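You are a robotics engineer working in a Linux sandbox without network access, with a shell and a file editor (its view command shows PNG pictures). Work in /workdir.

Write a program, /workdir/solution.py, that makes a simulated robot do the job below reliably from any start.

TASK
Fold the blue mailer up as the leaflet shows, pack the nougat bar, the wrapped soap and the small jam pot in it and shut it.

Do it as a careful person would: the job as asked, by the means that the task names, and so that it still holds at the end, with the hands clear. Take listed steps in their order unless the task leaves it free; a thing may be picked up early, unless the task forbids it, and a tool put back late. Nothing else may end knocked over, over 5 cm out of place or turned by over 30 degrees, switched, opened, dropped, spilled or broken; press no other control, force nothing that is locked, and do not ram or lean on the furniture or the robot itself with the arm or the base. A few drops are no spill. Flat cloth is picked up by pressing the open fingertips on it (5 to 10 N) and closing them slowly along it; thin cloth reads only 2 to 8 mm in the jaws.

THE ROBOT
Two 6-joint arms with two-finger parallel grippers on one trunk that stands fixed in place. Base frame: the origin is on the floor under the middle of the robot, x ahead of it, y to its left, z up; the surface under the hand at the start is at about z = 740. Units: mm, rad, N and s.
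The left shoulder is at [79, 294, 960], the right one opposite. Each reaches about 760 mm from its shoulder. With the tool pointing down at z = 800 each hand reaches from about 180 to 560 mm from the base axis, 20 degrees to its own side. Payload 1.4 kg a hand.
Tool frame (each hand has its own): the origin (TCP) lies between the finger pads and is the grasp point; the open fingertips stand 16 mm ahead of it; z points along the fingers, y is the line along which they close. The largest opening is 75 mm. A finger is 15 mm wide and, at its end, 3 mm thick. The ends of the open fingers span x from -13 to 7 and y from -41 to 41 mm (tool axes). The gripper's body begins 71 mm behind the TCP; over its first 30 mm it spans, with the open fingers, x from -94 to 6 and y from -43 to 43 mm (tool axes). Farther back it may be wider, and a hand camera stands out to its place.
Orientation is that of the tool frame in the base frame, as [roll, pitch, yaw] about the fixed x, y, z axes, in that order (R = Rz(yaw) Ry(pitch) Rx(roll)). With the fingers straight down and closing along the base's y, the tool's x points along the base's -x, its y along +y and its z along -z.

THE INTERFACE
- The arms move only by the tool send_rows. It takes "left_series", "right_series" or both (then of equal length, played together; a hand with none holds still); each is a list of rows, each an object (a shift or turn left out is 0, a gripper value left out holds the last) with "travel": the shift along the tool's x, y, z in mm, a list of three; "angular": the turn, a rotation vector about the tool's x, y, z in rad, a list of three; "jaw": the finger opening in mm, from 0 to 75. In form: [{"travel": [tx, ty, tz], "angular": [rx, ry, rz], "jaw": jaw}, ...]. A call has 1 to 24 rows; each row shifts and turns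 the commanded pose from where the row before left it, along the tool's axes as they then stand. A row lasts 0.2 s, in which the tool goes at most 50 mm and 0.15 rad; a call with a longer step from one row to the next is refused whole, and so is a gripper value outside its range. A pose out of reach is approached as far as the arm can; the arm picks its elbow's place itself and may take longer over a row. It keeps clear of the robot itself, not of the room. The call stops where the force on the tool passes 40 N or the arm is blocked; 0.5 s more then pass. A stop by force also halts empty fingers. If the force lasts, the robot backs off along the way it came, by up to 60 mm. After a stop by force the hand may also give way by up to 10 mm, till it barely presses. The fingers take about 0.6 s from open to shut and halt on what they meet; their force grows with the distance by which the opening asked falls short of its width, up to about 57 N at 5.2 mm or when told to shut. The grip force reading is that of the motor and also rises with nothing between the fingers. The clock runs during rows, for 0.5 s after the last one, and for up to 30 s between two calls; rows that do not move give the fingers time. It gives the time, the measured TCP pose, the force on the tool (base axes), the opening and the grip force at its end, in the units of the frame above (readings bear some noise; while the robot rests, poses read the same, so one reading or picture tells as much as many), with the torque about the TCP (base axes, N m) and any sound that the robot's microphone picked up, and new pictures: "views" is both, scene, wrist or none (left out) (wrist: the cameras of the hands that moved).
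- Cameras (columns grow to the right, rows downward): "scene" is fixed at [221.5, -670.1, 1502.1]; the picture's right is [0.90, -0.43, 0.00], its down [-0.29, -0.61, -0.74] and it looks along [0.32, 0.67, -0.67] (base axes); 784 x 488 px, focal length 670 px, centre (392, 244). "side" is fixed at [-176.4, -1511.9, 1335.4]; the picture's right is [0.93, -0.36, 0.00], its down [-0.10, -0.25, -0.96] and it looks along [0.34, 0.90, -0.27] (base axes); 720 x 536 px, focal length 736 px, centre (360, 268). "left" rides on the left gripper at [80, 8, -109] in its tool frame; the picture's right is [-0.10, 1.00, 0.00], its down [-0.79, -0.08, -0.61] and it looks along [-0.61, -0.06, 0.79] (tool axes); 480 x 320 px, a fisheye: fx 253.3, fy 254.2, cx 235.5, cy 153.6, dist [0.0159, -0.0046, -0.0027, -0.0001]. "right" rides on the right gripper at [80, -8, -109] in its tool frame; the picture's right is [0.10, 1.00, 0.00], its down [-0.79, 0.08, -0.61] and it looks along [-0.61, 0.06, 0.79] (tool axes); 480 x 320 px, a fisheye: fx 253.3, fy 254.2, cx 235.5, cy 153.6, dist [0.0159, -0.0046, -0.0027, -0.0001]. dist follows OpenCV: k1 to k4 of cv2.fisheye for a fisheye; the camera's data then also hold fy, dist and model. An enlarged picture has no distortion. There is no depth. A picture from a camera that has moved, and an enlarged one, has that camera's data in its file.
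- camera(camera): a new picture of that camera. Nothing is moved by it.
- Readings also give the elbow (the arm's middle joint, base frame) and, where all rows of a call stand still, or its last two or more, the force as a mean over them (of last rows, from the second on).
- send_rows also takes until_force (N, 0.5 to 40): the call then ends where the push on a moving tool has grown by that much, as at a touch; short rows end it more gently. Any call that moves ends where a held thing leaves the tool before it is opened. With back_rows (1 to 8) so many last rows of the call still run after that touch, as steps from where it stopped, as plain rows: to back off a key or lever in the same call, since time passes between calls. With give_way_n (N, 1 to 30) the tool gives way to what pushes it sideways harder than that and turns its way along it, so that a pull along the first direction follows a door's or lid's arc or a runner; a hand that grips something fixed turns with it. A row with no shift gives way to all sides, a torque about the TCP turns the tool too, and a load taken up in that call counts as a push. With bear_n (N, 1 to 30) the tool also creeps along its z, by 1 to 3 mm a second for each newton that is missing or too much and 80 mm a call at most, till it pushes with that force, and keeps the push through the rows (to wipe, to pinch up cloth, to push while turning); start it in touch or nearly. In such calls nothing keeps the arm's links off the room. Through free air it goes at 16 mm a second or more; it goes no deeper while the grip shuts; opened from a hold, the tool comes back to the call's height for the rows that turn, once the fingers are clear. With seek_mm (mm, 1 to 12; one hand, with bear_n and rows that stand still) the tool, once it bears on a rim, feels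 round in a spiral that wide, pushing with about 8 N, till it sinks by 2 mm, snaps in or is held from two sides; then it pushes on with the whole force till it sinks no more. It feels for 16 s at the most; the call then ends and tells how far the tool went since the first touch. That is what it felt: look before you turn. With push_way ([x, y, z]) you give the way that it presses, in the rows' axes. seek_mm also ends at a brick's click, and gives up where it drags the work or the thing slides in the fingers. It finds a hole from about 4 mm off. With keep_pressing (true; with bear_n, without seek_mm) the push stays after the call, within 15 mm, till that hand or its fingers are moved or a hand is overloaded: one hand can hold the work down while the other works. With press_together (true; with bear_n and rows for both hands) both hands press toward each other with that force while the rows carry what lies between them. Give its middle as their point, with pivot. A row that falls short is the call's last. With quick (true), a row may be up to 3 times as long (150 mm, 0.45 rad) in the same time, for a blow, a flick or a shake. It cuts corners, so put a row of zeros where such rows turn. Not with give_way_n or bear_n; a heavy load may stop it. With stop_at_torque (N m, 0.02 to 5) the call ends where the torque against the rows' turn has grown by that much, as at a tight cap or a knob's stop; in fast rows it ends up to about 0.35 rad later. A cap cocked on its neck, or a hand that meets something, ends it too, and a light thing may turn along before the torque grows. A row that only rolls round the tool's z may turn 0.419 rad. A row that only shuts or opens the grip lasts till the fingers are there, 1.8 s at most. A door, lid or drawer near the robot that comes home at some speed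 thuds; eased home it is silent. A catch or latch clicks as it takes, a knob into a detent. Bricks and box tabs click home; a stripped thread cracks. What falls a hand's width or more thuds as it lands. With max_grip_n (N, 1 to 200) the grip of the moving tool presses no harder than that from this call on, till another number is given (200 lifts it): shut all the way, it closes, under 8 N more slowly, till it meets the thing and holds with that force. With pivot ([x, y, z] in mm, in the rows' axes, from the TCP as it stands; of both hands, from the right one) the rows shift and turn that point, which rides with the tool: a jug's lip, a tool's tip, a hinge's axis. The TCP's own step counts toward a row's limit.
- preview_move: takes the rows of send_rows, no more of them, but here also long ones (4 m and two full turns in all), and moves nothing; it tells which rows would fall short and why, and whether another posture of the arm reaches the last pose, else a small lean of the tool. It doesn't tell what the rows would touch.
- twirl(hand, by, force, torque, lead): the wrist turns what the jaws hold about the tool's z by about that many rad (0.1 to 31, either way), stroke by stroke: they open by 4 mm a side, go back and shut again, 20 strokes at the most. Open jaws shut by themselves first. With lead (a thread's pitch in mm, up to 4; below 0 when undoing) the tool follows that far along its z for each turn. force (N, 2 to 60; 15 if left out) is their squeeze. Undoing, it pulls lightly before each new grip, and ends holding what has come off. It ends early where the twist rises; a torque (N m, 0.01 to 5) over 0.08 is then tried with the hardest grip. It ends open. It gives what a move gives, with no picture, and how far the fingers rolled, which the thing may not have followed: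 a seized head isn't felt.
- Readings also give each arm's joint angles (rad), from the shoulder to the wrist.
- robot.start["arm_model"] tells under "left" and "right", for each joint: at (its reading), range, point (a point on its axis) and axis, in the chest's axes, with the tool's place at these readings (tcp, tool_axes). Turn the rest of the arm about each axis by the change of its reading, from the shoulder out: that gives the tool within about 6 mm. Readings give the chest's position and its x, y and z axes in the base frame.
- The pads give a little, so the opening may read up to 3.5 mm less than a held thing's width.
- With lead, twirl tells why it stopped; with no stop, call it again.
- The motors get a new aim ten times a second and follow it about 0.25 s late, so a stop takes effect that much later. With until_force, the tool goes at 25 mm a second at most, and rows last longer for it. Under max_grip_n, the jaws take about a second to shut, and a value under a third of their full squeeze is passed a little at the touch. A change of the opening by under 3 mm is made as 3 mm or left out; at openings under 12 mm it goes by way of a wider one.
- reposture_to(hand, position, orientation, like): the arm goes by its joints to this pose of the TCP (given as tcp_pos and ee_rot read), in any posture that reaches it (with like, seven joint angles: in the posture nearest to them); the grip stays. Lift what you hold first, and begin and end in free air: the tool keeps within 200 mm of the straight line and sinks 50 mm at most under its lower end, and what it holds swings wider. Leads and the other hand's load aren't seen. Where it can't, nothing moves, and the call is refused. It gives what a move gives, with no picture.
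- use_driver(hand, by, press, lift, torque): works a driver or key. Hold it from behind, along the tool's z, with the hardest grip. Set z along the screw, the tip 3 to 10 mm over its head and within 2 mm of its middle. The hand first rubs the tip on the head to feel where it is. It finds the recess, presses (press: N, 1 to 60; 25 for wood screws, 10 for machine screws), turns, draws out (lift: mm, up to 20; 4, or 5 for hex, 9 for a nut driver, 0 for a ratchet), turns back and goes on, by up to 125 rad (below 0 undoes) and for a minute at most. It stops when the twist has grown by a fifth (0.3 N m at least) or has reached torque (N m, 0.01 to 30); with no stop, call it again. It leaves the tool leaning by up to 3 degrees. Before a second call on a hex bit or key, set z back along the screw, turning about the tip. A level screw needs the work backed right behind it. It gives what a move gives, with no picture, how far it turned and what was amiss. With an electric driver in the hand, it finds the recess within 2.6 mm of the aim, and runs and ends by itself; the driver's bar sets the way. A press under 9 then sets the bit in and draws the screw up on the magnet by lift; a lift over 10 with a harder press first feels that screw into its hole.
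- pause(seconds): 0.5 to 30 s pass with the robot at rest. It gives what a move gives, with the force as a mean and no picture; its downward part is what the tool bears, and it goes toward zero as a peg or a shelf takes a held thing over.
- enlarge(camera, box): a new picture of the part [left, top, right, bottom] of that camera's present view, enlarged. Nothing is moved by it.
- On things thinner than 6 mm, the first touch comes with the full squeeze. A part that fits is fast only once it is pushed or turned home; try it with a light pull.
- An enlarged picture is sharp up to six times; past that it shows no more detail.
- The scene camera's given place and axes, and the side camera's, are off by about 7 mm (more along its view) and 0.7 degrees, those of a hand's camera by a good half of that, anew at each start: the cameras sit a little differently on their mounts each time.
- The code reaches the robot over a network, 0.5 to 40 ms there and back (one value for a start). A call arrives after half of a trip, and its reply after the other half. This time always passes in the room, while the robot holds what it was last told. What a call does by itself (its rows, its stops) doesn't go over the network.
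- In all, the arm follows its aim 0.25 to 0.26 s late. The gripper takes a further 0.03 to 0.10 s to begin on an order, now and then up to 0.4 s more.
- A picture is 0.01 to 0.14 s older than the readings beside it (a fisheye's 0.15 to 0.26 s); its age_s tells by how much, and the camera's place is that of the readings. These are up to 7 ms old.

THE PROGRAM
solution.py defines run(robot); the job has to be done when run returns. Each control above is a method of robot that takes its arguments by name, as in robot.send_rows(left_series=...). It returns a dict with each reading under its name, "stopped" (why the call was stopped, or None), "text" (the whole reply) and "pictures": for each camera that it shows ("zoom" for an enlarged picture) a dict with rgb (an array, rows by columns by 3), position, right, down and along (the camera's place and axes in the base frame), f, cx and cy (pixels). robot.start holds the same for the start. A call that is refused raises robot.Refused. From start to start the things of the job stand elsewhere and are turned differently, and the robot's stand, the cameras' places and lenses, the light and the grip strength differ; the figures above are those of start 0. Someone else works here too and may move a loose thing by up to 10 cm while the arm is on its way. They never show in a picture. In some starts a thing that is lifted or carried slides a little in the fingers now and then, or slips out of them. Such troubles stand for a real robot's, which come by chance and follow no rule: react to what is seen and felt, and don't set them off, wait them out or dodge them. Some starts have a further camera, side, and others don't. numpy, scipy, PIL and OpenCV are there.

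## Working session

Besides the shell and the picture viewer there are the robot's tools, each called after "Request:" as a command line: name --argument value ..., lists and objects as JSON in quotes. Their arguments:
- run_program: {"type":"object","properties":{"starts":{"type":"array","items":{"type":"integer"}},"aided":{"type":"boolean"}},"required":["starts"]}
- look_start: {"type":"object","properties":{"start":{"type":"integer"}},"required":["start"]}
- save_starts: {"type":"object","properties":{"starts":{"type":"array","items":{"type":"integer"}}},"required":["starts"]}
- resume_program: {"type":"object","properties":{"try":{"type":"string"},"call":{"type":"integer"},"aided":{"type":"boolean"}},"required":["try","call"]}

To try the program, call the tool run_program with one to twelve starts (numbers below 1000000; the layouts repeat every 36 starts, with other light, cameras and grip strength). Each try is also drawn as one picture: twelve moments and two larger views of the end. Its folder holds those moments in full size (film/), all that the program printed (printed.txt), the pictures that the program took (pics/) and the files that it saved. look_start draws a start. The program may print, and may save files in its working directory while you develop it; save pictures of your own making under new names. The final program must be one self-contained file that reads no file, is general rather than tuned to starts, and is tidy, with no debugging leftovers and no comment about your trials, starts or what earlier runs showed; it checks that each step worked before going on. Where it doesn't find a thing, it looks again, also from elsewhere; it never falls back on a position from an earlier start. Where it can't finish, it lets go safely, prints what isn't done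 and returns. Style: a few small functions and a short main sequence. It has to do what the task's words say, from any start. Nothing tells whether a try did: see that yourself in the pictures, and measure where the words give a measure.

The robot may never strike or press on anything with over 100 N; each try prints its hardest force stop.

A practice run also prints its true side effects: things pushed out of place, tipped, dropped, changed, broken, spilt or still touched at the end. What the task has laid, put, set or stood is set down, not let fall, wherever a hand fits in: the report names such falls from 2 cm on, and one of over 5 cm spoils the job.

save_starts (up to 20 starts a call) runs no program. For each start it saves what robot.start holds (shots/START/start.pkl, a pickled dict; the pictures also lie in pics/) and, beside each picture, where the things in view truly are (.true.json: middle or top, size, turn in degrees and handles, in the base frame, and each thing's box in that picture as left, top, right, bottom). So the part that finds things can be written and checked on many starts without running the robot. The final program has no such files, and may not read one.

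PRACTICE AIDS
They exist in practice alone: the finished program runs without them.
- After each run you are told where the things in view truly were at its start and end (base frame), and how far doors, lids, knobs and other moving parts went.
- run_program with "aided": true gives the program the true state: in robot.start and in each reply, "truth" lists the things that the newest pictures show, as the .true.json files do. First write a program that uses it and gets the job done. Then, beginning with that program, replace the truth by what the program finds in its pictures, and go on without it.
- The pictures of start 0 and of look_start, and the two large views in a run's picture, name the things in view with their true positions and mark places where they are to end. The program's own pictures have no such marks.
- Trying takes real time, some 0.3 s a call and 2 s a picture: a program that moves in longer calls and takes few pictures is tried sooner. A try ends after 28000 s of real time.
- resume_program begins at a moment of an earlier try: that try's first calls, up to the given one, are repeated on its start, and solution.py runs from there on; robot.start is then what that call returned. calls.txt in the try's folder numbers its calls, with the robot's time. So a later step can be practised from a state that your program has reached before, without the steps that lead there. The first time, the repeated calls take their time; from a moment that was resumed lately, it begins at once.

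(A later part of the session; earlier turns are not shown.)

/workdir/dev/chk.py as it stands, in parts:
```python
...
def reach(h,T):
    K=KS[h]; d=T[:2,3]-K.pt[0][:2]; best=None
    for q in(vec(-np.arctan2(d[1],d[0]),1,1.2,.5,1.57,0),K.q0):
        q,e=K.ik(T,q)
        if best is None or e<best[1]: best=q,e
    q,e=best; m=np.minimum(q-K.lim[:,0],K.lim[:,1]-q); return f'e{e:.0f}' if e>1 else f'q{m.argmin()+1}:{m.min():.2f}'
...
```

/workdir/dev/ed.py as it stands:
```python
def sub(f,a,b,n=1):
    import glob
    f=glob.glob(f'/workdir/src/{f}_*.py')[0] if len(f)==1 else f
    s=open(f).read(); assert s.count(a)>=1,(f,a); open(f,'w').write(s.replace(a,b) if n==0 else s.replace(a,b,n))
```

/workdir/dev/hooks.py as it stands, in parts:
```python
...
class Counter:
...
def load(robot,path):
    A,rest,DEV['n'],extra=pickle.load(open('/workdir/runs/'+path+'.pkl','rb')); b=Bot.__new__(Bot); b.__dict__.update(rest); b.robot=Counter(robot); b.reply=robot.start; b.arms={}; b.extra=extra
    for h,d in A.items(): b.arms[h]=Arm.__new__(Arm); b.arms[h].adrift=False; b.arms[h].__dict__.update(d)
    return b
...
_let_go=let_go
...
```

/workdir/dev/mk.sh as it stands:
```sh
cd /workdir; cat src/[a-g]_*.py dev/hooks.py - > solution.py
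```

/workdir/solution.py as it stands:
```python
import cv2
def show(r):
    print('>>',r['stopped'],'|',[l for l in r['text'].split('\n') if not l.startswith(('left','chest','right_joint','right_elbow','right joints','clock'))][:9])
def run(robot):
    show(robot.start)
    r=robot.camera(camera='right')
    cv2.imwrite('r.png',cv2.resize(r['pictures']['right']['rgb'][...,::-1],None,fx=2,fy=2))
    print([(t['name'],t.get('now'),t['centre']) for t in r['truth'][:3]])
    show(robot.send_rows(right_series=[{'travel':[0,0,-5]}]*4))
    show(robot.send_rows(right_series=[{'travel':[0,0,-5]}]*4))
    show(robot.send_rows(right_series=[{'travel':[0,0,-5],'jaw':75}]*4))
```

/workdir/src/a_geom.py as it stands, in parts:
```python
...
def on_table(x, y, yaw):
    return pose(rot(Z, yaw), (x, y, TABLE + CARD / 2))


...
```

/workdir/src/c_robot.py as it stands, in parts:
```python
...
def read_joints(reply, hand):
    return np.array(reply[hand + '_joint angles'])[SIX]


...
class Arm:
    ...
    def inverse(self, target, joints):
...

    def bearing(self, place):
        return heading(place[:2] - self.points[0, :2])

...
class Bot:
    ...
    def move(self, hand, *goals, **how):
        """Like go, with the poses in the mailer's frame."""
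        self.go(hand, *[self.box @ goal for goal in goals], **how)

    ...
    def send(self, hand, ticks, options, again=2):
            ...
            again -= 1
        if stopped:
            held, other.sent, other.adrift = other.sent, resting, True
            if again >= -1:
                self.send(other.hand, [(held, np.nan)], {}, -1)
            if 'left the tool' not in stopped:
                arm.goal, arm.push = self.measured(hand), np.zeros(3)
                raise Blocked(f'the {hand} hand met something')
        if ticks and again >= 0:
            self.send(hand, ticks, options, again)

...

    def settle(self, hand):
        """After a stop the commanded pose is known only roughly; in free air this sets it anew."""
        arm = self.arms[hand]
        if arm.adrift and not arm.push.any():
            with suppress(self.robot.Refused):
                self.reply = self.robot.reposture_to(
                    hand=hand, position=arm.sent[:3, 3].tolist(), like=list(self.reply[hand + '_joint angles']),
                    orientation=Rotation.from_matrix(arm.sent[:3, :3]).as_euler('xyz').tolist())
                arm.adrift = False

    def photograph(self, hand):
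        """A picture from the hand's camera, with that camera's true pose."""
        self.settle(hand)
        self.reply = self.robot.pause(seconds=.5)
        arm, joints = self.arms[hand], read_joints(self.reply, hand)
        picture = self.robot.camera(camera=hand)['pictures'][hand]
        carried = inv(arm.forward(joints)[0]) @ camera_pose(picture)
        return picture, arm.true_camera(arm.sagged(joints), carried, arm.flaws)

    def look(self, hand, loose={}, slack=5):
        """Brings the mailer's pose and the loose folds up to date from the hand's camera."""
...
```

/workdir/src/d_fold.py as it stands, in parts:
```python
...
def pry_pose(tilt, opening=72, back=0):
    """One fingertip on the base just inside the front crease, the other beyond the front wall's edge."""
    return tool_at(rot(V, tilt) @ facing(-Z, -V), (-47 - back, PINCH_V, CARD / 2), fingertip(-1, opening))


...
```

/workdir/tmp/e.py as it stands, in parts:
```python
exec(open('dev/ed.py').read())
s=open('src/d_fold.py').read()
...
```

Request:
resume_program --try "106_start370" --call 84 --aided true

```text
start 370: the program crashed; ended at 108 s after 1 calls; force stops 0; side effects: gift mailer front is still touched; picture: runs/107_start370/film.png
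truly, at the start (base frame, mm): blue mailer middle [474.0, -308.0, 741.0], turned -117.0 degrees; nougat bar middle [711.0, -30.0, 748.0], turned 100.0 degrees; blue mailer inside top [478.0, -310.0, 743.0], turned -117.0 degrees; wrapped soap middle [497.0, 14.0, 750.0], turned 66.0 degrees; small jam pot middle [417.0, -14.0, 755.0], turned -51.0 degrees; blue mailer front wall middle [397.0, -269.0, 741.0], turned to 0.0 degrees (shut 90.0, open 0.0); blue mailer right front ear middle [346.0, -373.0, 741.0], turned to -0.0 degrees (shut 90.0, open 0.0); blue mailer left front ear middle [449.0, -167.0, 741.0], turned to -0.0 degrees (shut 90.0, open 0.0); blue mailer right outer wall middle [418.0, -419.0, 741.0], turned to -0.0 degrees (shut 90.0, open 0.0); blue mailer left outer wall middle [530.0, -198.0, 741.0], turned to -0.0 degrees (shut 90.0, open 0.0); blue mailer right wall top middle [403.0, -449.0, 741.0], turned to 0.0 degrees (shut 90.0, open 0.0); blue mailer left wall top middle [545.0, -168.0, 741.0], turned to 0.0 degrees (shut 90.0, open 0.0); blue mailer right inner wall middle [388.0, -479.0, 741.0], turned to 0.0 degrees (shut 90.0, open 0.0); blue mailer back wall middle [552.0, -348.0, 741.0], turned to -0.0 degrees (shut 90.0, open 0.0); blue mailer left inner wall middle [560.0, -138.0, 741.0], turned to 0.0 degrees (shut 90.0, open 0.0); blue mailer right back ear middle [499.0, -450.0, 741.0], turned to 0.0 degrees (shut 90.0, open 0.0)
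truly, at the end (base frame, mm): blue mailer middle [436.0, -319.0, 742.0], turned -128.0 degrees; nougat bar middle [711.0, -30.0, 748.0], turned 100.0 degrees; blue mailer inside top [439.0, -322.0, 743.0], turned -128.0 degrees; wrapped soap middle [497.0, 14.0, 750.0], turned 66.0 degrees; small jam pot middle [417.0, -14.0, 755.0], turned -51.0 degrees; blue mailer front wall middle [368.0, -266.0, 746.0], turned to 8.5 degrees (shut 90.0, open 0.0); blue mailer right front ear middle [298.0, -357.0, 746.0], turned to 0.0 degrees (shut 90.0, open 0.0); blue mailer right outer wall middle [359.0, -417.0, 742.0], turned to 0.2 degrees (shut 90.0, open 0.0); blue mailer left front ear middle [439.0, -176.0, 746.0], turned to 0.0 degrees (shut 90.0, open 0.0); blue mailer right wall top middle [338.0, -444.0, 742.0], turned to -0.0 degrees (shut 90.0, open 0.0); blue mailer left outer wall middle [512.0, -221.0, 742.0], turned to 0.2 degrees (shut 90.0, open 0.0); blue mailer back wall middle [504.0, -373.0, 742.0], turned to -0.0 degrees (shut 90.0, open 0.0); blue mailer right inner wall middle [318.0, -470.0, 742.0], turned to 0.0 degrees (shut 90.0, open 0.0); blue mailer right back ear middle [432.0, -462.0, 742.0], turned to 0.0 degrees (shut 90.0, open 0.0); blue mailer left wall top middle [533.0, -195.0, 742.0], turned to -0.0 degrees (shut 90.0, open 0.0); blue mailer left back ear middle [574.0, -281.0, 742.0], turned to 0.0 degrees (shut 90.0, open 0.0)
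truly, parts that move: blue mailer front wall turns from 90 (shut) to 0 (open) degrees: 0 at the start, 0 to 8.6 on the way, 8.5 at the end; blue mailer right front ear turns from 90 (shut) to 0 (open) degrees: -0 at the start, -0 to -0 on the way, 0 at the end; blue mailer left front ear turns from 90 (shut) to 0 (open) degrees: -0 at the start, -0 to -0 on the way, 0 at the end; blue mailer right outer wall turns from 90 (shut) to 0 (open) degrees: -0 at the start, -0.9 to 0.3 on the way, 0.2 at the end; blue mailer left outer wall turns from 90 (shut) to 0 (open) degrees: -0 at the start, -0.1 to 0.3 on the way, 0.2 at the end; blue mailer right wall top turns from 90 (shut) to 0 (open) degrees: 0 at the start, 0 to 0 on the way, -0 at the end; blue mailer left wall top turns from 90 (shut) to 0 (open) degrees: 0 at the start, 0 to 0 on the way, -0 at the end; blue mailer right inner wall turns from 90 (shut) to 0 (open) degrees: 0 at the start, 0 to 0 on the way, 0 at the end
>> None | ['right_tcp_pos: [362.8, -288.7, 798.8]', 'right_ee_rot: [2.368, -0.204, -2.316]', 'right_contact_force: [-7.5, 1.7, 4.4]', 'right_wrist_torque: [-0.01, 0.02, -0.09]', 'right_grip_width: 74.8', 'right_gripper_force: 0.0', 'stops so far: 1']
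Traceback (most recent call last):
  File "solution.py", line 8, in run
    print([(t['name'],t.get('now'),t['centre']) for t in r['truth'][:3]])
                                   ~^^^^^^^^^^
KeyError: 'centre'
```

```bash
cd /workdir && sed -i "s/t\['centre'\]/t.get('centre')/" solution.py
```

```text
(no output)
```

Request:
resume_program --try "106_start370" --call 84 --aided true

```text
start 370: the program ran to its end; ended at 110 s after 4 calls; force stops 0; side effects: gift mailer front is still touched; picture: runs/108_start370/film.png
truly, at the start (base frame, mm): blue mailer middle [474.0, -308.0, 741.0], turned -117.0 degrees; nougat bar middle [711.0, -30.0, 748.0], turned 100.0 degrees; blue mailer inside top [478.0, -310.0, 743.0], turned -117.0 degrees; wrapped soap middle [497.0, 14.0, 750.0], turned 66.0 degrees; small jam pot middle [417.0, -14.0, 755.0], turned -51.0 degrees; blue mailer front wall middle [397.0, -269.0, 741.0], turned to 0.0 degrees (shut 90.0, open 0.0); blue mailer right front ear middle [346.0, -373.0, 741.0], turned to -0.0 degrees (shut 90.0, open 0.0); blue mailer left front ear middle [449.0, -167.0, 741.0], turned to -0.0 degrees (shut 90.0, open 0.0); blue mailer right outer wall middle [418.0, -419.0, 741.0], turned to -0.0 degrees (shut 90.0, open 0.0); blue mailer left outer wall middle [530.0, -198.0, 741.0], turned to -0.0 degrees (shut 90.0, open 0.0); blue mailer right wall top middle [403.0, -449.0, 741.0], turned to 0.0 degrees (shut 90.0, open 0.0); blue mailer left wall top middle [545.0, -168.0, 741.0], turned to 0.0 degrees (shut 90.0, open 0.0); blue mailer right inner wall middle [388.0, -479.0, 741.0], turned to 0.0 degrees (shut 90.0, open 0.0); blue mailer back wall middle [552.0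, -348.0, 741.0], turned to -0.0 degrees (shut 90.0, open 0.0); blue mailer left inner wall middle [560.0, -138.0, 741.0], turned to 0.0 degrees (shut 90.0, open 0.0); blue mailer right back ear middle [499.0, -450.0, 741.0], turned to 0.0 degrees (shut 90.0, open 0.0)
truly, at the end (base frame, mm): blue mailer middle [436.0, -319.0, 742.0], turned -128.0 degrees; nougat bar middle [711.0, -30.0, 748.0], turned 100.0 degrees; blue mailer inside top [439.0, -322.0, 743.0], turned -128.0 degrees; wrapped soap middle [497.0, 14.0, 750.0], turned 66.0 degrees; small jam pot middle [417.0, -14.0, 755.0], turned -51.0 degrees; blue mailer front wall middle [368.0, -266.0, 746.0], turned to 8.5 degrees (shut 90.0, open 0.0); blue mailer right front ear middle [298.0, -357.0, 746.0], turned to 0.0 degrees (shut 90.0, open 0.0); blue mailer right outer wall middle [359.0, -417.0, 742.0], turned to 0.2 degrees (shut 90.0, open 0.0); blue mailer left front ear middle [439.0, -176.0, 746.0], turned to 0.0 degrees (shut 90.0, open 0.0); blue mailer right wall top middle [338.0, -444.0, 742.0], turned to -0.0 degrees (shut 90.0, open 0.0); blue mailer left outer wall middle [512.0, -221.0, 742.0], turned to 0.2 degrees (shut 90.0, open 0.0); blue mailer back wall middle [504.0, -373.0, 742.0], turned to -0.0 degrees (shut 90.0, open 0.0); blue mailer right inner wall middle [318.0, -470.0, 742.0], turned to 0.0 degrees (shut 90.0, open 0.0); blue mailer right back ear middle [432.0, -462.0, 742.0], turned to 0.0 degrees (shut 90.0, open 0.0); blue mailer left wall top middle [533.0, -195.0, 742.0], turned to -0.0 degrees (shut 90.0, open 0.0); blue mailer left back ear middle [574.0, -281.0, 742.0], turned to 0.0 degrees (shut 90.0, open 0.0)
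truly, parts that move: blue mailer front wall turns from 90 (shut) to 0 (open) degrees: 0 at the start, 0 to 8.5 on the way, 8.5 at the end; blue mailer right front ear turns from 90 (shut) to 0 (open) degrees: -0 at the start, -0 to -0 on the way, 0 at the end; blue mailer left front ear turns from 90 (shut) to 0 (open) degrees: -0 at the start, -0 to -0 on the way, 0 at the end; blue mailer right outer wall turns from 90 (shut) to 0 (open) degrees: -0 at the start, -0 to 0.2 on the way, 0.2 at the end; blue mailer left outer wall turns from 90 (shut) to 0 (open) degrees: -0 at the start, -0 to 0.2 on the way, 0.2 at the end; blue mailer right wall top turns from 90 (shut) to 0 (open) degrees: 0 at the start, 0 to 0 on the way, -0 at the end; blue mailer left wall top turns from 90 (shut) to 0 (open) degrees: 0 at the start, 0 to 0 on the way, -0 at the end; blue mailer right inner wall turns from 90 (shut) to 0 (open) degrees: 0 at the start, 0 to 0 on the way, 0 at the end
>> None | ['right_tcp_pos: [362.8, -288.7, 798.8]', 'right_ee_rot: [2.368, -0.204, -2.316]', 'right_contact_force: [-7.5, 1.7, 4.4]', 'right_wrist_torque: [-0.01, 0.02, -0.09]', 'right_grip_width: 74.8', 'right_gripper_force: 0.0', 'stops so far: 1']
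[('blue mailer', None, [436.0, -319.0, 742.0]), ('nougat bar', None, [711.0, -30.0, 748.0]), ('blue mailer inside', None, None)]
>> None | ['right_tcp_pos: [362.8, -288.7, 798.7]', 'right_ee_rot: [2.37, -0.204, -2.316]', 'right_contact_force: [-7.6, 1.8, 4.4]', 'right_wrist_torque: [0.0, 0.03, -0.03]', 'right_grip_width: 74.8', 'right_gripper_force: 0.0', 'right hand out of reach, approached as far as the arm can: row 1 (row 1: joint 4 at its end (1 is at the shoulder); short by 5.0 mm and 0.0 rad)', 'stops so far: 1']
>> None | ['right_tcp_pos: [362.8, -288.7, 798.7]', 'right_ee_rot: [2.37, -0.204, -2.316]', 'right_contact_force: [-6.2, 1.5, 4.1]', 'right_wrist_torque: [0.04, 0.01, -0.02]', 'right_grip_width: 74.8', 'right_gripper_force: 0.0', 'right hand out of reach, approached as far as the arm can: row 1 (row 1: joint 4 at its end (1 is at the shoulder); short by 5.0 mm and 0.0 rad)', 'stops so far: 1']
>> None | ['right_tcp_pos: [362.9, -288.7, 798.7]', 'right_ee_rot: [2.37, -0.204, -2.316]', 'right_contact_force: [-6.4, 1.1, 4.3]', 'right_wrist_torque: [-0.03, 0.03, -0.04]', 'right_grip_width: 74.8', 'right_gripper_force: 0.1', 'right hand out of reach, approached as far as the arm can: row 1 (row 1: joint 4 at its end (1 is at the shoulder); short by 5.0 mm and 0.0 rad)', 'stops so far: 1']
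```

View /workdir/runs/107_start370/r.png

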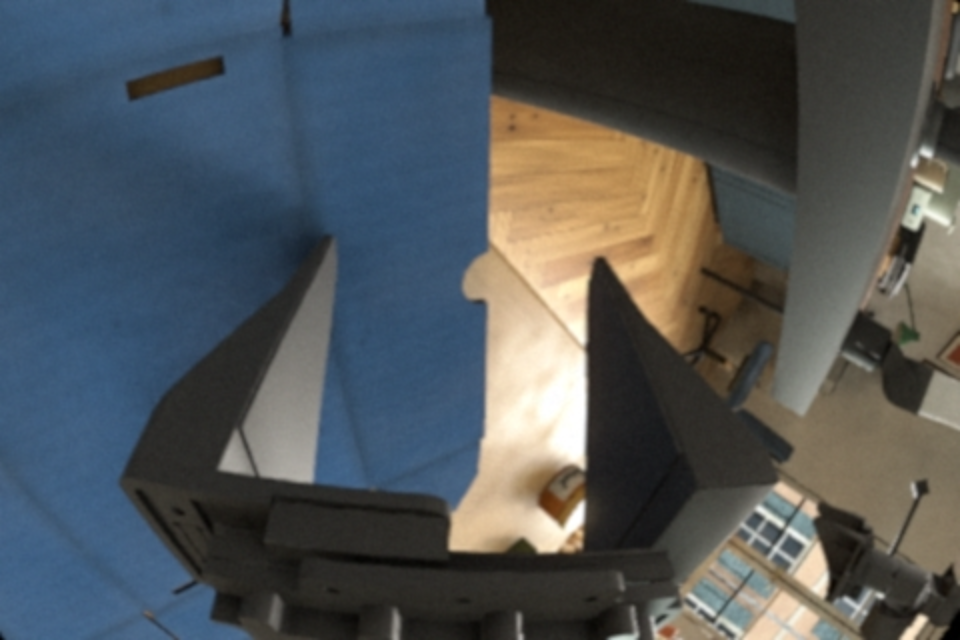

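```bash
cd /workdir && cat > solution.py <<'E'
import numpy as np
from scipy.spatial.transform import Rotation as R
def show(r,tag=''):
    print('>>',tag,r['stopped'],r['right_tcp_pos'],r['right_ee_rot'],r['right_joint angles'],[l[:230] for l in r['text'].split('\n') if 'out of reach' in l])
def run(robot):
    show(robot.start)
    print(robot.start.get('arm_model',{}).get('right',{}).get('range'))
    for tag,row in (('-x',{'angular':[-.1,0,0]}),('+x',{'angular':[.1,0,0]}),('+y',{'angular':[0,.1,0]}),('-y',{'angular':[0,-.1,0]})):
        try: print(tag,robot.preview_move(right_series=[row]*4)['text'][:330].replace('\n',' | '))
        except Exception as e: print(tag,e)
    s=robot.start
    p=np.array(s['right_tcp_pos'])+(0,0,30)
    try: show(robot.reposture_to(hand='right',position=p.tolist(),orientation=[3.14,0,-2.25],like=list(s['right_joint angles'])),'repost')
    except Exception as e: print('refused',e)
    show(robot.send_rows(right_series=[{'travel':[0,0,-5]}]*4))
E
python3 - <<'E'
import pickle
s=pickle.load(open('/workdir/shots/10/start.pkl','rb')); print(s['arm_model']['right']['range'])
E
```

```text
[[-2.58309, 3.01942], [-1.53589, 2.05949], [0.0, 0.0], [0.03491, 3.05433], [-1.53589, 1.53589], [0.03491, 3.10669], [-2.05949, 2.05949]]
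```

Request:
resume_program --try "106_start370" --call 84

```text
start 370: the program ran to its end; ended at 111 s after 6 calls; force stops 0; side effects: none; picture: runs/109_start370/film.png
truly, at the start (base frame, mm): blue mailer middle [474.0, -308.0, 741.0], turned -117.0 degrees; nougat bar middle [711.0, -30.0, 748.0], turned 100.0 degrees; blue mailer inside top [478.0, -310.0, 743.0], turned -117.0 degrees; wrapped soap middle [497.0, 14.0, 750.0], turned 66.0 degrees; small jam pot middle [417.0, -14.0, 755.0], turned -51.0 degrees; blue mailer front wall middle [397.0, -269.0, 741.0], turned to 0.0 degrees (shut 90.0, open 0.0); blue mailer right front ear middle [346.0, -373.0, 741.0], turned to -0.0 degrees (shut 90.0, open 0.0); blue mailer left front ear middle [449.0, -167.0, 741.0], turned to -0.0 degrees (shut 90.0, open 0.0); blue mailer right outer wall middle [418.0, -419.0, 741.0], turned to -0.0 degrees (shut 90.0, open 0.0); blue mailer left outer wall middle [530.0, -198.0, 741.0], turned to -0.0 degrees (shut 90.0, open 0.0); blue mailer right wall top middle [403.0, -449.0, 741.0], turned to 0.0 degrees (shut 90.0, open 0.0); blue mailer left wall top middle [545.0, -168.0, 741.0], turned to 0.0 degrees (shut 90.0, open 0.0); blue mailer right inner wall middle [388.0, -479.0, 741.0], turned to 0.0 degrees (shut 90.0, open 0.0); blue mailer back wall middle [552.0, -348.0, 741.0], turned to -0.0 degrees (shut 90.0, open 0.0); blue mailer left inner wall middle [560.0, -138.0, 741.0], turned to 0.0 degrees (shut 90.0, open 0.0); blue mailer right back ear middle [499.0, -450.0, 741.0], turned to 0.0 degrees (shut 90.0, open 0.0)
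truly, at the end (base frame, mm): blue mailer middle [436.0, -319.0, 742.0], turned -128.0 degrees; nougat bar middle [711.0, -30.0, 748.0], turned 100.0 degrees; blue mailer inside top [439.0, -322.0, 743.0], turned -128.0 degrees; wrapped soap middle [497.0, 14.0, 750.0], turned 66.0 degrees; small jam pot middle [417.0, -14.0, 755.0], turned -51.0 degrees; blue mailer front wall middle [368.0, -266.0, 746.0], turned to 8.5 degrees (shut 90.0, open 0.0); blue mailer right front ear middle [298.0, -357.0, 746.0], turned to 0.0 degrees (shut 90.0, open 0.0); blue mailer left front ear middle [439.0, -176.0, 746.0], turned to 0.0 degrees (shut 90.0, open 0.0); blue mailer right outer wall middle [360.0, -417.0, 742.0], turned to 0.2 degrees (shut 90.0, open 0.0); blue mailer right wall top middle [339.0, -444.0, 742.0], turned to -0.0 degrees (shut 90.0, open 0.0); blue mailer left outer wall middle [512.0, -222.0, 742.0], turned to 0.2 degrees (shut 90.0, open 0.0); blue mailer back wall middle [505.0, -373.0, 742.0], turned to -0.0 degrees (shut 90.0, open 0.0); blue mailer right inner wall middle [318.0, -470.0, 742.0], turned to 0.0 degrees (shut 90.0, open 0.0); blue mailer right back ear middle [433.0, -463.0, 742.0], turned to 0.0 degrees (shut 90.0, open 0.0); blue mailer left wall top middle [533.0, -195.0, 742.0], turned to -0.0 degrees (shut 90.0, open 0.0); blue mailer left back ear middle [574.0, -281.0, 742.0], turned to 0.0 degrees (shut 90.0, open 0.0)
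truly, parts that move: blue mailer front wall turns from 90 (shut) to 0 (open) degrees: 0 at the start, 0 to 8.5 on the way, 8.5 at the end; blue mailer right front ear turns from 90 (shut) to 0 (open) degrees: -0 at the start, -0 to -0 on the way, 0 at the end; blue mailer left front ear turns from 90 (shut) to 0 (open) degrees: -0 at the start, -0 to -0 on the way, 0 at the end; blue mailer right outer wall turns from 90 (shut) to 0 (open) degrees: -0 at the start, -0 to 0.2 on the way, 0.2 at the end; blue mailer left outer wall turns from 90 (shut) to 0 (open) degrees: -0 at the start, -0 to 0.2 on the way, 0.2 at the end; blue mailer right wall top turns from 90 (shut) to 0 (open) degrees: 0 at the start, 0 to 0 on the way, -0 at the end; blue mailer left wall top turns from 90 (shut) to 0 (open) degrees: 0 at the start, 0 to 0 on the way, -0 at the end; blue mailer right inner wall turns from 90 (shut) to 0 (open) degrees: 0 at the start, 0 to 0 on the way, 0 at the end
>>  None [362.8, -288.7, 798.8] [2.368, -0.204, -2.316] [-0.04, 1.121, 0.0, 1.154, 1.595, 1.223, -0.918] []
[[-2.58309, 3.01942], [-1.53589, 2.05949], [0.0, 0.0], [0.03491, 3.05433], [-1.53589, 1.53589], [0.03491, 3.10669], [-2.05949, 2.05949]]
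-x right hand would fall short: row 1, 2, 3, 4 (row 1: joint 4 at its end (1 is at the shoulder); short by 0.0 mm and 0.105 rad; no clear posture reaches the last pose from here; it does with the tool turned by [-0.332, -0.384, 0.105] rad about the base axes)
+x right hand would fall short: row 1, 2, 3, 4 (row 1: joint 4 at its end (1 is at the shoulder); short by 0.0 mm and 0.105 rad; another posture of the arm reaches the last pose)
+y right hand would fall short: row 1, 2, 3, 4 (row 1: joint 4 at its end (1 is at the shoulder); short by 0.0 mm and 0.105 rad; no clear posture reaches the last pose from here; it does with the tool turned by [-0.175, -0.436, 0.244] rad about the base axes)
-y right hand would fall short: row 1, 2, 3, 4 (row 1: joint 4 at its end (1 is at the shoulder); short by 0.0 mm and 0.105 rad; another posture of the arm reaches the last pose)
>> repost None [364.4, -288.4, 826.0] [-3.14, 0.009, -2.246] [0.134, 0.394, 0.0, 1.991, 0.749, 1.567, -0.761] []
>>  None [362.3, -288.3, 848.0] [3.136, 0.0, -2.246] [0.136, 0.354, 0.0, 1.95, 0.841, 1.566, -0.759] []
```

```bash
cd /workdir && grep -h "out of reach" runs/0[89]*_start*/log.txt runs/105*/log.txt | sed -E 's/[0-9.]+/N/g' | cut -c1-150 | sort | uniq -c | sort -rn | head; grep -l "out of reach" runs/0[89]*_start*/log.txt | wc -l; grep -h -A1 "out of reach" runs/0[89]*_start*/log.txt | grep -E "^[0-9]+ [lr]" | awk '{print $4}' | sort | uniq -c; grep -n "settle" src/*.py
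python3 - <<'E'
exec(open('dev/ed.py').read())
sub('c','''    def bearing(self, place):''','''    def jammed(self, joints, target):
        """Whether the wrist was pushed past its range, from where it follows no rows even to a target in reach."""
        return (joints != np.clip(joints, *self.limits.T))[3:].any() and self.inverse(target, joints)[1] < 1

    def bearing(self, place):''')
sub('c','''        if ticks and again >= 0:
            self.send''','''        elif 'out of reach' in text and arm.jammed(read_joints(self.reply, hand), ticks[0][0]):
            self.reposture(hand, ticks[0][0])
        if ticks and again >= 0:
            self.send''')
sub('c','''    def settle(self, hand):
        """After a stop the commanded pose is known only roughly; in free air this sets it anew."""
        arm = self.arms[hand]
        if arm.adrift and not arm.push.any():
            with suppress(self.robot.Refused):
                self.reply = self.robot.reposture_to(
                    hand=hand, position=arm.sent[:3, 3].tolist(), like=list(self.reply[hand + '_joint angles']),
                    orientation=Rotation.from_matrix(arm.sent[:3, :3]).as_euler('xyz').tolist())
                arm.adrift = False
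''','''    def reposture(self, hand, target):
        """After a stop the commanded pose is known only roughly; in free air a move by the joints sets it anew."""
        arm = self.arms[hand]
        if arm.adrift and not arm.push.any():
            with suppress(self.robot.Refused):
                self.reply = self.robot.reposture_to(
                    hand=hand, position=target[:3, 3].tolist(), like=list(self.reply[hand + '_joint angles']),
                    orientation=Rotation.from_matrix(target[:3, :3]).as_euler('xyz').tolist())
                arm.sent, arm.adrift = target, False
''')
sub('c','''        self.settle(hand)
''','''        self.reposture(hand, self.arms[hand].sent)
''')
E
grep -n "settle" src/*.py
sh dev/mk.sh <<'E'
def run(robot):
    s=dict(robot.start); s['pictures']={h:robot.camera(camera=h)['pictures'][h] for h in SIDE}
    robot=Counter(robot); robot.start=s
    b=Bot(robot); b.box=on_table(440,-322,-38)
    b.arms[RIGHT].goal=b.box@pry_pose(32); b.arms[RIGHT].push=-23*Z; b.arms[RIGHT].adrift=True
    b.move(RIGHT, up(45) @ pry_pose(-2), jaw=72)
    print(b.reply['right_joint angles'],b.look(RIGHT,{'front':8}),b.folds)
    _let_go(b)
E
```

```text
     29    TEXT N right hand out of reach, approached as far as the arm can: row N (row N: the arm would meet the robot's body; short by N mm and N rad)
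      6    TEXT N right hand out of reach, approached as far as the arm can: row N (row N: joint N at its end (N is at the shoulder); short by N mm and N rad)
      6    TEXT N left hand out of reach, approached as far as the arm can: row N (row N: joint N at its end (N is at the shoulder); short by N mm and N rad)
      4    TEXT N left hand out of reach, approached as far as the arm can: row N (row N: the arm would meet the robot's body; short by N mm and N rad)
10
      1 drag
      4 let_go
      5 pinch_front
      5 pry_front
      2 survey_blank
src/c_robot.py:202:    def settle(self, hand):
src/c_robot.py:214:        self.settle(hand)
```

Request:
resume_program --try "106_start370" --call 84 --aided true

```text
start 370: the program ran to its end; ended at 121 s after 13 calls; force stops 0; side effects: none; picture: runs/110_start370/film.png
truly, at the start (base frame, mm): blue mailer middle [474.0, -308.0, 741.0], turned -117.0 degrees; nougat bar middle [711.0, -30.0, 748.0], turned 100.0 degrees; blue mailer inside top [478.0, -310.0, 743.0], turned -117.0 degrees; wrapped soap middle [497.0, 14.0, 750.0], turned 66.0 degrees; small jam pot middle [417.0, -14.0, 755.0], turned -51.0 degrees; blue mailer front wall middle [397.0, -269.0, 741.0], turned to 0.0 degrees (shut 90.0, open 0.0); blue mailer right front ear middle [346.0, -373.0, 741.0], turned to -0.0 degrees (shut 90.0, open 0.0); blue mailer left front ear middle [449.0, -167.0, 741.0], turned to -0.0 degrees (shut 90.0, open 0.0); blue mailer right outer wall middle [418.0, -419.0, 741.0], turned to -0.0 degrees (shut 90.0, open 0.0); blue mailer left outer wall middle [530.0, -198.0, 741.0], turned to -0.0 degrees (shut 90.0, open 0.0); blue mailer right wall top middle [403.0,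 -449.0, 741.0], turned to 0.0 degrees (shut 90.0, open 0.0); blue mailer left wall top middle [545.0, -168.0, 741.0], turned to 0.0 degrees (shut 90.0, open 0.0); blue mailer right inner wall middle [388.0, -479.0, 741.0], turned to 0.0 degrees (shut 90.0, open 0.0); blue mailer back wall middle [552.0, -348.0, 741.0], turned to -0.0 degrees (shut 90.0, open 0.0); blue mailer left inner wall middle [560.0, -138.0, 741.0], turned to 0.0 degrees (shut 90.0, open 0.0); blue mailer right back ear middle [499.0, -450.0, 741.0], turned to 0.0 degrees (shut 90.0, open 0.0)
truly, at the end (base frame, mm): blue mailer middle [437.0, -320.0, 742.0], turned -128.0 degrees; nougat bar middle [711.0, -30.0, 748.0], turned 100.0 degrees; blue mailer inside top [441.0, -322.0, 743.0], turned -128.0 degrees; wrapped soap middle [497.0, 14.0, 750.0], turned 66.0 degrees; small jam pot middle [417.0, -14.0, 755.0], turned -51.0 degrees; blue mailer right front ear middle [299.0, -358.0, 746.0], turned to 0.0 degrees (shut 90.0, open 0.0); blue mailer right wall top middle [340.0, -444.0, 742.0], turned to -0.0 degrees (shut 90.0, open 0.0); blue mailer right inner wall middle [320.0, -470.0, 742.0], turned to 0.0 degrees (shut 90.0, open 0.0); blue mailer right outer wall middle [361.0, -417.0, 742.0], turned to 0.2 degrees (shut 90.0, open 0.0); blue mailer right back ear middle [434.0, -463.0, 742.0], turned to 0.0 degrees (shut 90.0, open 0.0); blue mailer front wall middle [369.0, -267.0, 746.0], turned to 8.5 degrees (shut 90.0, open 0.0); blue mailer back wall middle [506.0, -373.0, 742.0], turned to -0.0 degrees (shut 90.0, open 0.0); blue mailer right lid wing middle [509.0, -509.0, 742.0], turned to 0.0 degrees (shut 90.0, open 0.0); blue mailer left front ear middle [441.0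, -177.0, 746.0], turned to 0.0 degrees (shut 90.0, open 0.0); blue mailer lid middle [573.0, -426.0, 741.0], turned to 0.0 degrees (shut 90.0, open 0.0); blue mailer left outer wall middle [514.0, -222.0, 742.0], turned to 0.2 degrees (shut 90.0, open 0.0)
truly, parts that move: blue mailer front wall turns from 90 (shut) to 0 (open) degrees: 0 at the start, 0 to 8.5 on the way, 8.5 at the end; blue mailer right front ear turns from 90 (shut) to 0 (open) degrees: -0 at the start, -0 to -0 on the way, 0 at the end; blue mailer left front ear turns from 90 (shut) to 0 (open) degrees: -0 at the start, -0 to -0 on the way, 0 at the end; blue mailer right outer wall turns from 90 (shut) to 0 (open) degrees: -0 at the start, -0 to 0.2 on the way, 0.2 at the end; blue mailer left outer wall turns from 90 (shut) to 0 (open) degrees: -0 at the start, -0 to 0.2 on the way, 0.2 at the end; blue mailer right wall top turns from 90 (shut) to 0 (open) degrees: 0 at the start, 0 to 0 on the way, -0 at the end; blue mailer left wall top turns from 90 (shut) to 0 (open) degrees: 0 at the start, 0 to 0 on the way, -0 at the end; blue mailer right inner wall turns from 90 (shut) to 0 (open) degrees: 0 at the start, 0 to 0 on the way, 0 at the end
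[0.143, 0.414, 0.0, 2.077, 0.62, 1.588, -0.77] False {}
```

```bash
cd /workdir && cp old/final106.py solution.py; cut -c1-170 runs/110_start370/log.txt | head -8; grep -A1 "at its end" runs/0[89]*_start*/log.txt | grep -v '^--' | sed -E 's/out of reach, approached as far as the arm can//; s/\(1 is at the shoulder\)//; s#runs/##; s#/log.txt##' | cut -c1-150
```

```text
   TEXT 1 right hand out of reach, approached as far as the arm can: row 1 (row 1: joint 4 at its end (1 is at the shoulder); short by 10.0 mm and 0.122 rad)
3 r 111 run to -83,-25,45 e 0,1,-1 F 0,0,-2 w 71.6 g0 | fw=8 [437,-320,1] y-38 t0
  LOOK 1 r run n=33/176 d [0. 0. 0. 0. 0. 0.] box 440,-322,-38.0 f=0.0(8.5) | 437,-320,1] y-38 t0
6 l 114 let_go to -581,464,291 e 0,-1,-1 F 0,-0,-2 w 75.2 g0 | fw=8 [437,-320,1] y-38 t0
7 r 115 let_go to -84,-25,125 e -1,-0,-1 F 1,0,-2 w 74.8 g0 | fw=8 [437,-320,1] y-38 t0
8 l 116 let_go to -599,487,291 e -1,-0,-1 F -1,-3,-3 w 75.2 g0 | fw=8 [437,-320,1] y-38 t0
9 l 117 let_go to -563,477,209 e 0,0,-1 F -0,1,2 w 75.2 g0 | fw=8 [437,-320,1] y-38 t0
10 r 118 let_go to -66,-49,153 e -0,-0,-1 F -0,-1,-4 w 74.8 g0 | fw=8 [437,-320,1] y-38 t0
081_start149:   TEXT 221 left hand : row 5 (row 5: joint 4 at its end ; short by 18.0 mm and 0.0 rad)
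081_start149:   TEXT 222 left hand : row 1 (row 1: joint 4 at its end ; short by 21.0 mm and 0.035 rad)
081_start149:   TEXT 223 left hand : row 1 (row 1: joint 4 at its end ; short by 20.0 mm and 0.035 rad)
081_start149-223 l 236 let_go to -34,338,289 e 5,-5,-20 F 2,-1,-0 w 75.0 g0 |  [448,-145,0] y14 t0
081_start149:   TEXT 224 right hand : row 5 (row 5: joint 4 at its end ; short by 21.0 mm and 0.0 rad)
081_start149:   TEXT 225 right hand : row 1 (row 1: joint 4 at its end ; short by 23.0 mm and 0.035 rad)
081_start149:   TEXT 226 right hand : row 1 (row 1: joint 4 at its end ; short by 23.0 mm and 0.035 rad)
081_start149-226 r 239 let_go to -113,7,289 e 6,1,-22 F 7,1,2 w 75.0 g0 |  [448,-145,0] y14 t0
081_start149:   TEXT 227 left hand : row 1 (row 1: joint 4 at its end ; short by 36.0 mm and 0.035 rad)
081_start149:   TEXT 228 left hand : row 1 (row 1: joint 4 at its end ; short by 34.0 mm and 0.035 rad)
081_start149:   TEXT 229 left hand : row 1 (row 1: joint 4 at its end ; short by 32.0 mm and 0.035 rad)
081_start149-229 l 241 let_go to -27,367,289 e -2,-26,-18 F 2,-2,0 w 75.0 g0 |  [448,-145,0] y14 t0
081_start149:   TEXT 231 right hand : row 1 (row 1: joint 4 at its end ; short by 36.0 mm and 0.035 rad)
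081_start149:   TEXT 232 right hand : row 1 (row 1: joint 4 at its end ; short by 35.0 mm and 0.035 rad)
081_start149:   TEXT 233 right hand : row 1 (row 1: joint 4 at its end ; short by 32.0 mm and 0.035 rad)
081_start149-233 r 245 let_go to -120,-22,289 e 8,23,-20 F 3,2,1 w 75.0 g0 |  [448,-145,0] y14 t0
```

```bash
cd /workdir && cat src/[a-g]_*.py > solution.py; cp solution.py old/final111.py; diff old/final106.py solution.py; awk 'length>120' solution.py; python3 -c "import ast;ast.parse(open('solution.py').read())"
```

```text
478a479,482
>     def jammed(self, joints, target):
>         """Whether the wrist was pushed past its range, from where it follows no rows even to a target in reach."""
>         return (joints != np.clip(joints, *self.limits.T))[3:].any() and self.inverse(target, joints)[1] < 1
> 
564a569,570
>         elif 'out of reach' in text and arm.jammed(read_joints(self.reply, hand), ticks[0][0]):
>             self.reposture(hand, ticks[0][0])
571,572c577,578
<     def settle(self, hand):
<         """After a stop the commanded pose is known only roughly; in free air this sets it anew."""
---
>     def reposture(self, hand, target):
>         """After a stop the commanded pose is known only roughly; in free air a move by the joints sets it anew."""
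577,579c583,585
<                     hand=hand, position=arm.sent[:3, 3].tolist(), like=list(self.reply[hand + '_joint angles']),
<                     orientation=Rotation.from_matrix(arm.sent[:3, :3]).as_euler('xyz').tolist())
<                 arm.adrift = False
---
>                     hand=hand, position=target[:3, 3].tolist(), like=list(self.reply[hand + '_joint angles']),
>                     orientation=Rotation.from_matrix(target[:3, :3]).as_euler('xyz').tolist())
>                 arm.sent, arm.adrift = target, False
583c589
<         self.settle(hand)
---
>         self.reposture(hand, self.arms[hand].sent)
```

Request:
run_program --starts '[370,372,373,374,375,376,377,378,379,380,381,382]'

```text
start 370: the program ran to its end; ended at 604 s after 358 calls; force stops 0; side effects: none; picture: runs/111_start370/film.png
truly, at the start (base frame, mm): blue mailer middle [474.0, -308.0, 741.0], turned -117.0 degrees; nougat bar middle [711.0, -30.0, 748.0], turned 100.0 degrees; blue mailer inside top [478.0, -310.0, 743.0], turned -117.0 degrees; wrapped soap middle [497.0, 14.0, 750.0], turned 66.0 degrees; small jam pot middle [417.0, -14.0, 755.0], turned -51.0 degrees; blue mailer front wall middle [397.0, -269.0, 741.0], turned to 0.0 degrees (shut 90.0, open 0.0); blue mailer right front ear middle [346.0, -373.0, 741.0], turned to -0.0 degrees (shut 90.0, open 0.0); blue mailer left front ear middle [449.0, -167.0, 741.0], turned to -0.0 degrees (shut 90.0, open 0.0); blue mailer right outer wall middle [418.0, -419.0, 741.0], turned to -0.0 degrees (shut 90.0, open 0.0); blue mailer left outer wall middle [530.0, -198.0, 741.0], turned to -0.0 degrees (shut 90.0, open 0.0); blue mailer right wall top middle [403.0, -449.0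, 741.0], turned to 0.0 degrees (shut 90.0, open 0.0); blue mailer left wall top middle [545.0, -168.0, 741.0], turned to 0.0 degrees (shut 90.0, open 0.0); blue mailer right inner wall middle [388.0, -479.0, 741.0], turned to 0.0 degrees (shut 90.0, open 0.0); blue mailer back wall middle [552.0, -348.0, 741.0], turned to -0.0 degrees (shut 90.0, open 0.0); blue mailer left inner wall middle [560.0, -138.0, 741.0], turned to 0.0 degrees (shut 90.0, open 0.0); blue mailer right back ear middle [499.0, -450.0, 741.0], turned to 0.0 degrees (shut 90.0, open 0.0)
truly, at the end (base frame, mm): blue mailer middle [398.0, -82.0, 741.0], turned -90.0 degrees; nougat bar middle [400.0, -85.0, 751.0], turned 180.0 degrees; blue mailer inside top [402.0, -82.0, 743.0], turned -90.0 degrees; wrapped soap middle [402.0, -40.0, 753.0], turned 178.0 degrees; small jam pot middle [391.0, -133.0, 758.0], turned 10.0 degrees; blue mailer right wall top middle [397.0, -172.0, 803.0], turned to 81.2 degrees (shut 90.0, open 0.0); blue mailer right front ear middle [366.0, -172.0, 771.0], turned to 89.5 degrees (shut 90.0, open 0.0); blue mailer right outer wall middle [397.0, -176.0, 772.0], turned to 89.6 degrees (shut 90.0, open 0.0); blue mailer right inner wall middle [397.0, -169.0, 774.0], turned to 98.1 degrees (shut 90.0, open 0.0); blue mailer right lid wing middle [398.0, -164.0, 778.0], turned to 92.0 degrees (shut 90.0, open 0.0); blue mailer right back ear middle [428.0, -172.0, 770.0], turned to 89.5 degrees (shut 90.0, open 0.0); blue mailer front wall middle [341.0, -82.0, 772.0], turned to 89.1 degrees (shut 90.0, open 0.0); blue mailer lid middle [398.0, -82.0, 800.0], turned to 91.2 degrees (shut 90.0, open 0.0); blue mailer tuck flap middle [344.0, -82.0, 771.0],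 turned to 88.4 degrees (shut 90.0, open 0.0); blue mailer back wall middle [453.0, -82.0, 772.0], turned to 91.3 degrees (shut 90.0, open 0.0); blue mailer left wall top middle [398.0, 8.0, 803.0], turned to 80.1 degrees (shut 90.0, open 0.0)
truly, parts that move: blue mailer front wall turns from 90 (shut) to 0 (open) degrees: 0 at the start, 0 to 138.1 on the way, 89.1 at the end; blue mailer right front ear turns from 90 (shut) to 0 (open) degrees: -0 at the start, -2.7 to 172 on the way, 89.5 at the end; blue mailer left front ear turns from 90 (shut) to 0 (open) degrees: -0 at the start, -2.6 to 164.2 on the way, 89.5 at the end; blue mailer right outer wall turns from 90 (shut) to 0 (open) degrees: -0 at the start, -1.1 to 90.4 on the way, 89.6 at the end; blue mailer left outer wall turns from 90 (shut) to 0 (open) degrees: -0 at the start, -6.6 to 90.5 on the way, 89.6 at the end; blue mailer right wall top turns from 90 (shut) to 0 (open) degrees: 0 at the start, 0 to 99.1 on the way, 81.2 at the end; blue mailer left wall top turns from 90 (shut) to 0 (open) degrees: 0 at the start, -1.7 to 80.2 on the way, 80.1 at the end; blue mailer right inner wall turns from 90 (shut) to 0 (open) degrees: 0 at the start, 0 to 107.8 on the way, 98.1 at the end
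The mailer is folded, packed and shut.

start 372: the program ran to its end; ended at 546 s after 329 calls; force stops 0; side effects: none; picture: runs/111_start372/film.png
truly, at the start (base frame, mm): blue mailer middle [382.0, -133.0, 741.0], turned -85.0 degrees; nougat bar middle [709.0, 197.0, 748.0], turned -157.0 degrees; blue mailer inside top [386.0, -132.0, 743.0], turned -85.0 degrees; wrapped soap middle [549.0, 117.0, 750.0], turned 129.0 degrees; small jam pot middle [385.0, 209.0, 755.0], turned 110.0 degrees; blue mailer front wall middle [296.0, -141.0, 741.0], turned to -0.0 degrees (shut 90.0, open 0.0); blue mailer left front ear middle [286.0, -26.0, 741.0], turned to -0.0 degrees (shut 90.0, open 0.0); blue mailer left outer wall middle [371.0, -9.0, 741.0], turned to -0.0 degrees (shut 90.0, open 0.0); blue mailer left wall top middle [368.0, 25.0, 741.0], turned to 0.0 degrees (shut 90.0, open 0.0); blue mailer back wall middle [469.0, -124.0, 741.0], turned to -0.0 degrees (shut 90.0, open 0.0); blue mailer left inner wall middle [365.0, 58.0, 741.0], turned to 0.0 degrees (shut 90.0, open 0.0); blue mailer left back ear middle [457.0, -10.0, 741.0], turned to 0.0 degrees (shut 90.0, open 0.0); blue mailer right front ear middle [308.0, -255.0, 741.0], turned to -0.0 degrees (shut 90.0, open 0.0); blue mailer right outer wall middle [394.0, -256.0, 741.0], turned to -0.0 degrees (shut 90.0, open 0.0); blue mailer right wall top middle [397.0, -290.0, 741.0], turned to 0.0 degrees (shut 90.0, open 0.0); blue mailer right back ear middle [478.0, -239.0, 741.0], turned to 0.0 degrees (shut 90.0, open 0.0)
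truly, at the end (base frame, mm): blue mailer middle [397.0, -85.0, 741.0], turned -90.0 degrees; nougat bar middle [401.0, -86.0, 751.0], turned 179.0 degrees; blue mailer inside top [401.0, -84.0, 743.0], turned -90.0 degrees; wrapped soap middle [399.0, -41.0, 753.0], turned 180.0 degrees; small jam pot middle [396.0, -134.0, 758.0], turned 127.0 degrees; blue mailer right wall top middle [397.0, -175.0, 803.0], turned to 81.5 degrees (shut 90.0, open 0.0); blue mailer right front ear middle [365.0, -175.0, 771.0], turned to 89.5 degrees (shut 90.0, open 0.0); blue mailer right outer wall middle [397.0, -178.0, 772.0], turned to 89.6 degrees (shut 90.0, open 0.0); blue mailer right inner wall middle [397.0, -171.0, 774.0], turned to 97.7 degrees (shut 90.0, open 0.0); blue mailer right lid wing middle [398.0, -166.0, 778.0], turned to 92.3 degrees (shut 90.0, open 0.0); blue mailer right back ear middle [428.0, -175.0, 770.0], turned to 89.5 degrees (shut 90.0, open 0.0); blue mailer lid middle [397.0, -85.0, 800.0], turned to 91.2 degrees (shut 90.0, open 0.0); blue mailer front wall middle [340.0, -85.0, 772.0], turned to 89.1 degrees (shut 90.0, open 0.0); blue mailer tuck flap middle [343.0, -85.0, 771.0], turned to 88.4 degrees (shut 90.0, open 0.0); blue mailer back wall middle [453.0, -84.0, 772.0], turned to 91.2 degrees (shut 90.0, open 0.0); blue mailer left wall top middle [396.0, 6.0, 803.0], turned to 81.1 degrees (shut 90.0, open 0.0)
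truly, parts that move: blue mailer front wall turns from 90 (shut) to 0 (open) degrees: -0 at the start, -0 to 137.8 on the way, 89.1 at the end; blue mailer left front ear turns from 90 (shut) to 0 (open) degrees: -0 at the start, -2.3 to 167.5 on the way, 89.5 at the end; blue mailer left outer wall turns from 90 (shut) to 0 (open) degrees: -0 at the start, -4.2 to 90.4 on the way, 89.6 at the end; blue mailer left wall top turns from 90 (shut) to 0 (open) degrees: 0 at the start, -0.7 to 81.2 on the way, 81.1 at the end; blue mailer back wall turns from 90 (shut) to 0 (open) degrees: -0 at the start, -0.9 to 92.4 on the way, 91.2 at the end; blue mailer left inner wall turns from 90 (shut) to 0 (open) degrees: 0 at the start, -0.3 to 119.9 on the way, 98.1 at the end; blue mailer left back ear turns from 90 (shut) to 0 (open) degrees: 0 at the start, -1.2 to 172 on the way, 89.5 at the end; blue mailer right front ear turns from 90 (shut) to 0 (open) degrees: -0 at the start, -2.3 to 172 on the way, 89.5 at the end
The mailer is folded, packed and shut.

start 373: the program ran to its end; ended at 521 s after 312 calls; force stops 0; side effects: none; picture: runs/111_start373/film.png
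truly, at the start (base frame, mm): blue mailer middle [434.0, -195.0, 741.0], turned -101.0 degrees; nougat bar middle [609.0, 118.0, 748.0], turned 167.0 degrees; blue mailer inside top [438.0, -196.0, 743.0], turned -101.0 degrees; wrapped soap middle [506.0, 79.0, 750.0], turned -102.0 degrees; small jam pot middle [393.0, 58.0, 755.0], turned 103.0 degrees; blue mailer front wall middle [349.0, -179.0, 741.0], turned to -0.0 degrees (shut 90.0, open 0.0); blue mailer right front ear middle [328.0, -292.0, 741.0], turned to -0.0 degrees (shut 90.0, open 0.0); blue mailer right outer wall middle [411.0, -317.0, 741.0], turned to -0.0 degrees (shut 90.0, open 0.0); blue mailer left front ear middle [371.0, -66.0, 741.0], turned to -0.0 degrees (shut 90.0, open 0.0); blue mailer right wall top middle [405.0, -350.0, 741.0], turned to 0.0 degrees (shut 90.0, open 0.0); blue mailer right inner wall middle [398.0, -383.0, 741.0], turned to 0.0 degrees (shut 90.0, open 0.0); blue mailer left outer wall middle [457.0, -73.0, 741.0], turned to -0.0 degrees (shut 90.0, open 0.0); blue mailer back wall middle [520.0, -211.0, 741.0], turned to -0.0 degrees (shut 90.0, open 0.0); blue mailer right back ear middle [497.0, -324.0, 741.0], turned to 0.0 degrees (shut 90.0, open 0.0); blue mailer left wall top middle [463.0, -40.0, 741.0], turned to 0.0 degrees (shut 90.0, open 0.0); blue mailer left back ear middle [539.0, -98.0, 741.0], turned to 0.0 degrees (shut 90.0, open 0.0)
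truly, at the end (base frame, mm): blue mailer middle [395.0, -89.0, 741.0], turned -88.0 degrees; nougat bar middle [394.0, -90.0, 751.0], turned -179.0 degrees; blue mailer inside top [399.0, -89.0, 743.0], turned -88.0 degrees; wrapped soap middle [394.0, -45.0, 753.0], turned 0.0 degrees; small jam pot middle [390.0, -140.0, 758.0], turned 139.0 degrees; blue mailer right wall top middle [397.0, -179.0, 803.0], turned to 80.6 degrees (shut 90.0, open 0.0); blue mailer right front ear middle [365.0, -180.0, 771.0], turned to 89.5 degrees (shut 90.0, open 0.0); blue mailer right outer wall middle [397.0, -183.0, 772.0], turned to 89.6 degrees (shut 90.0, open 0.0); blue mailer right inner wall middle [397.0, -176.0, 774.0], turned to 98.7 degrees (shut 90.0, open 0.0); blue mailer right lid wing middle [397.0, -170.0, 778.0], turned to 92.9 degrees (shut 90.0, open 0.0); blue mailer right back ear middle [428.0, -179.0, 770.0], turned to 89.5 degrees (shut 90.0, open 0.0); blue mailer lid middle [395.0, -89.0, 800.0], turned to 91.2 degrees (shut 90.0, open 0.0); blue mailer front wall middle [338.0, -91.0, 772.0], turned to 89.1 degrees (shut 90.0, open 0.0); blue mailer tuck flap middle [341.0, -91.0, 771.0], turned to 88.4 degrees (shut 90.0, open 0.0); blue mailer back wall middle [450.0, -88.0, 772.0], turned to 91.2 degrees (shut 90.0, open 0.0); blue mailer left lid wing middle [393.0, -12.0, 778.0], turned to 103.3 degrees (shut 90.0, open 0.0)
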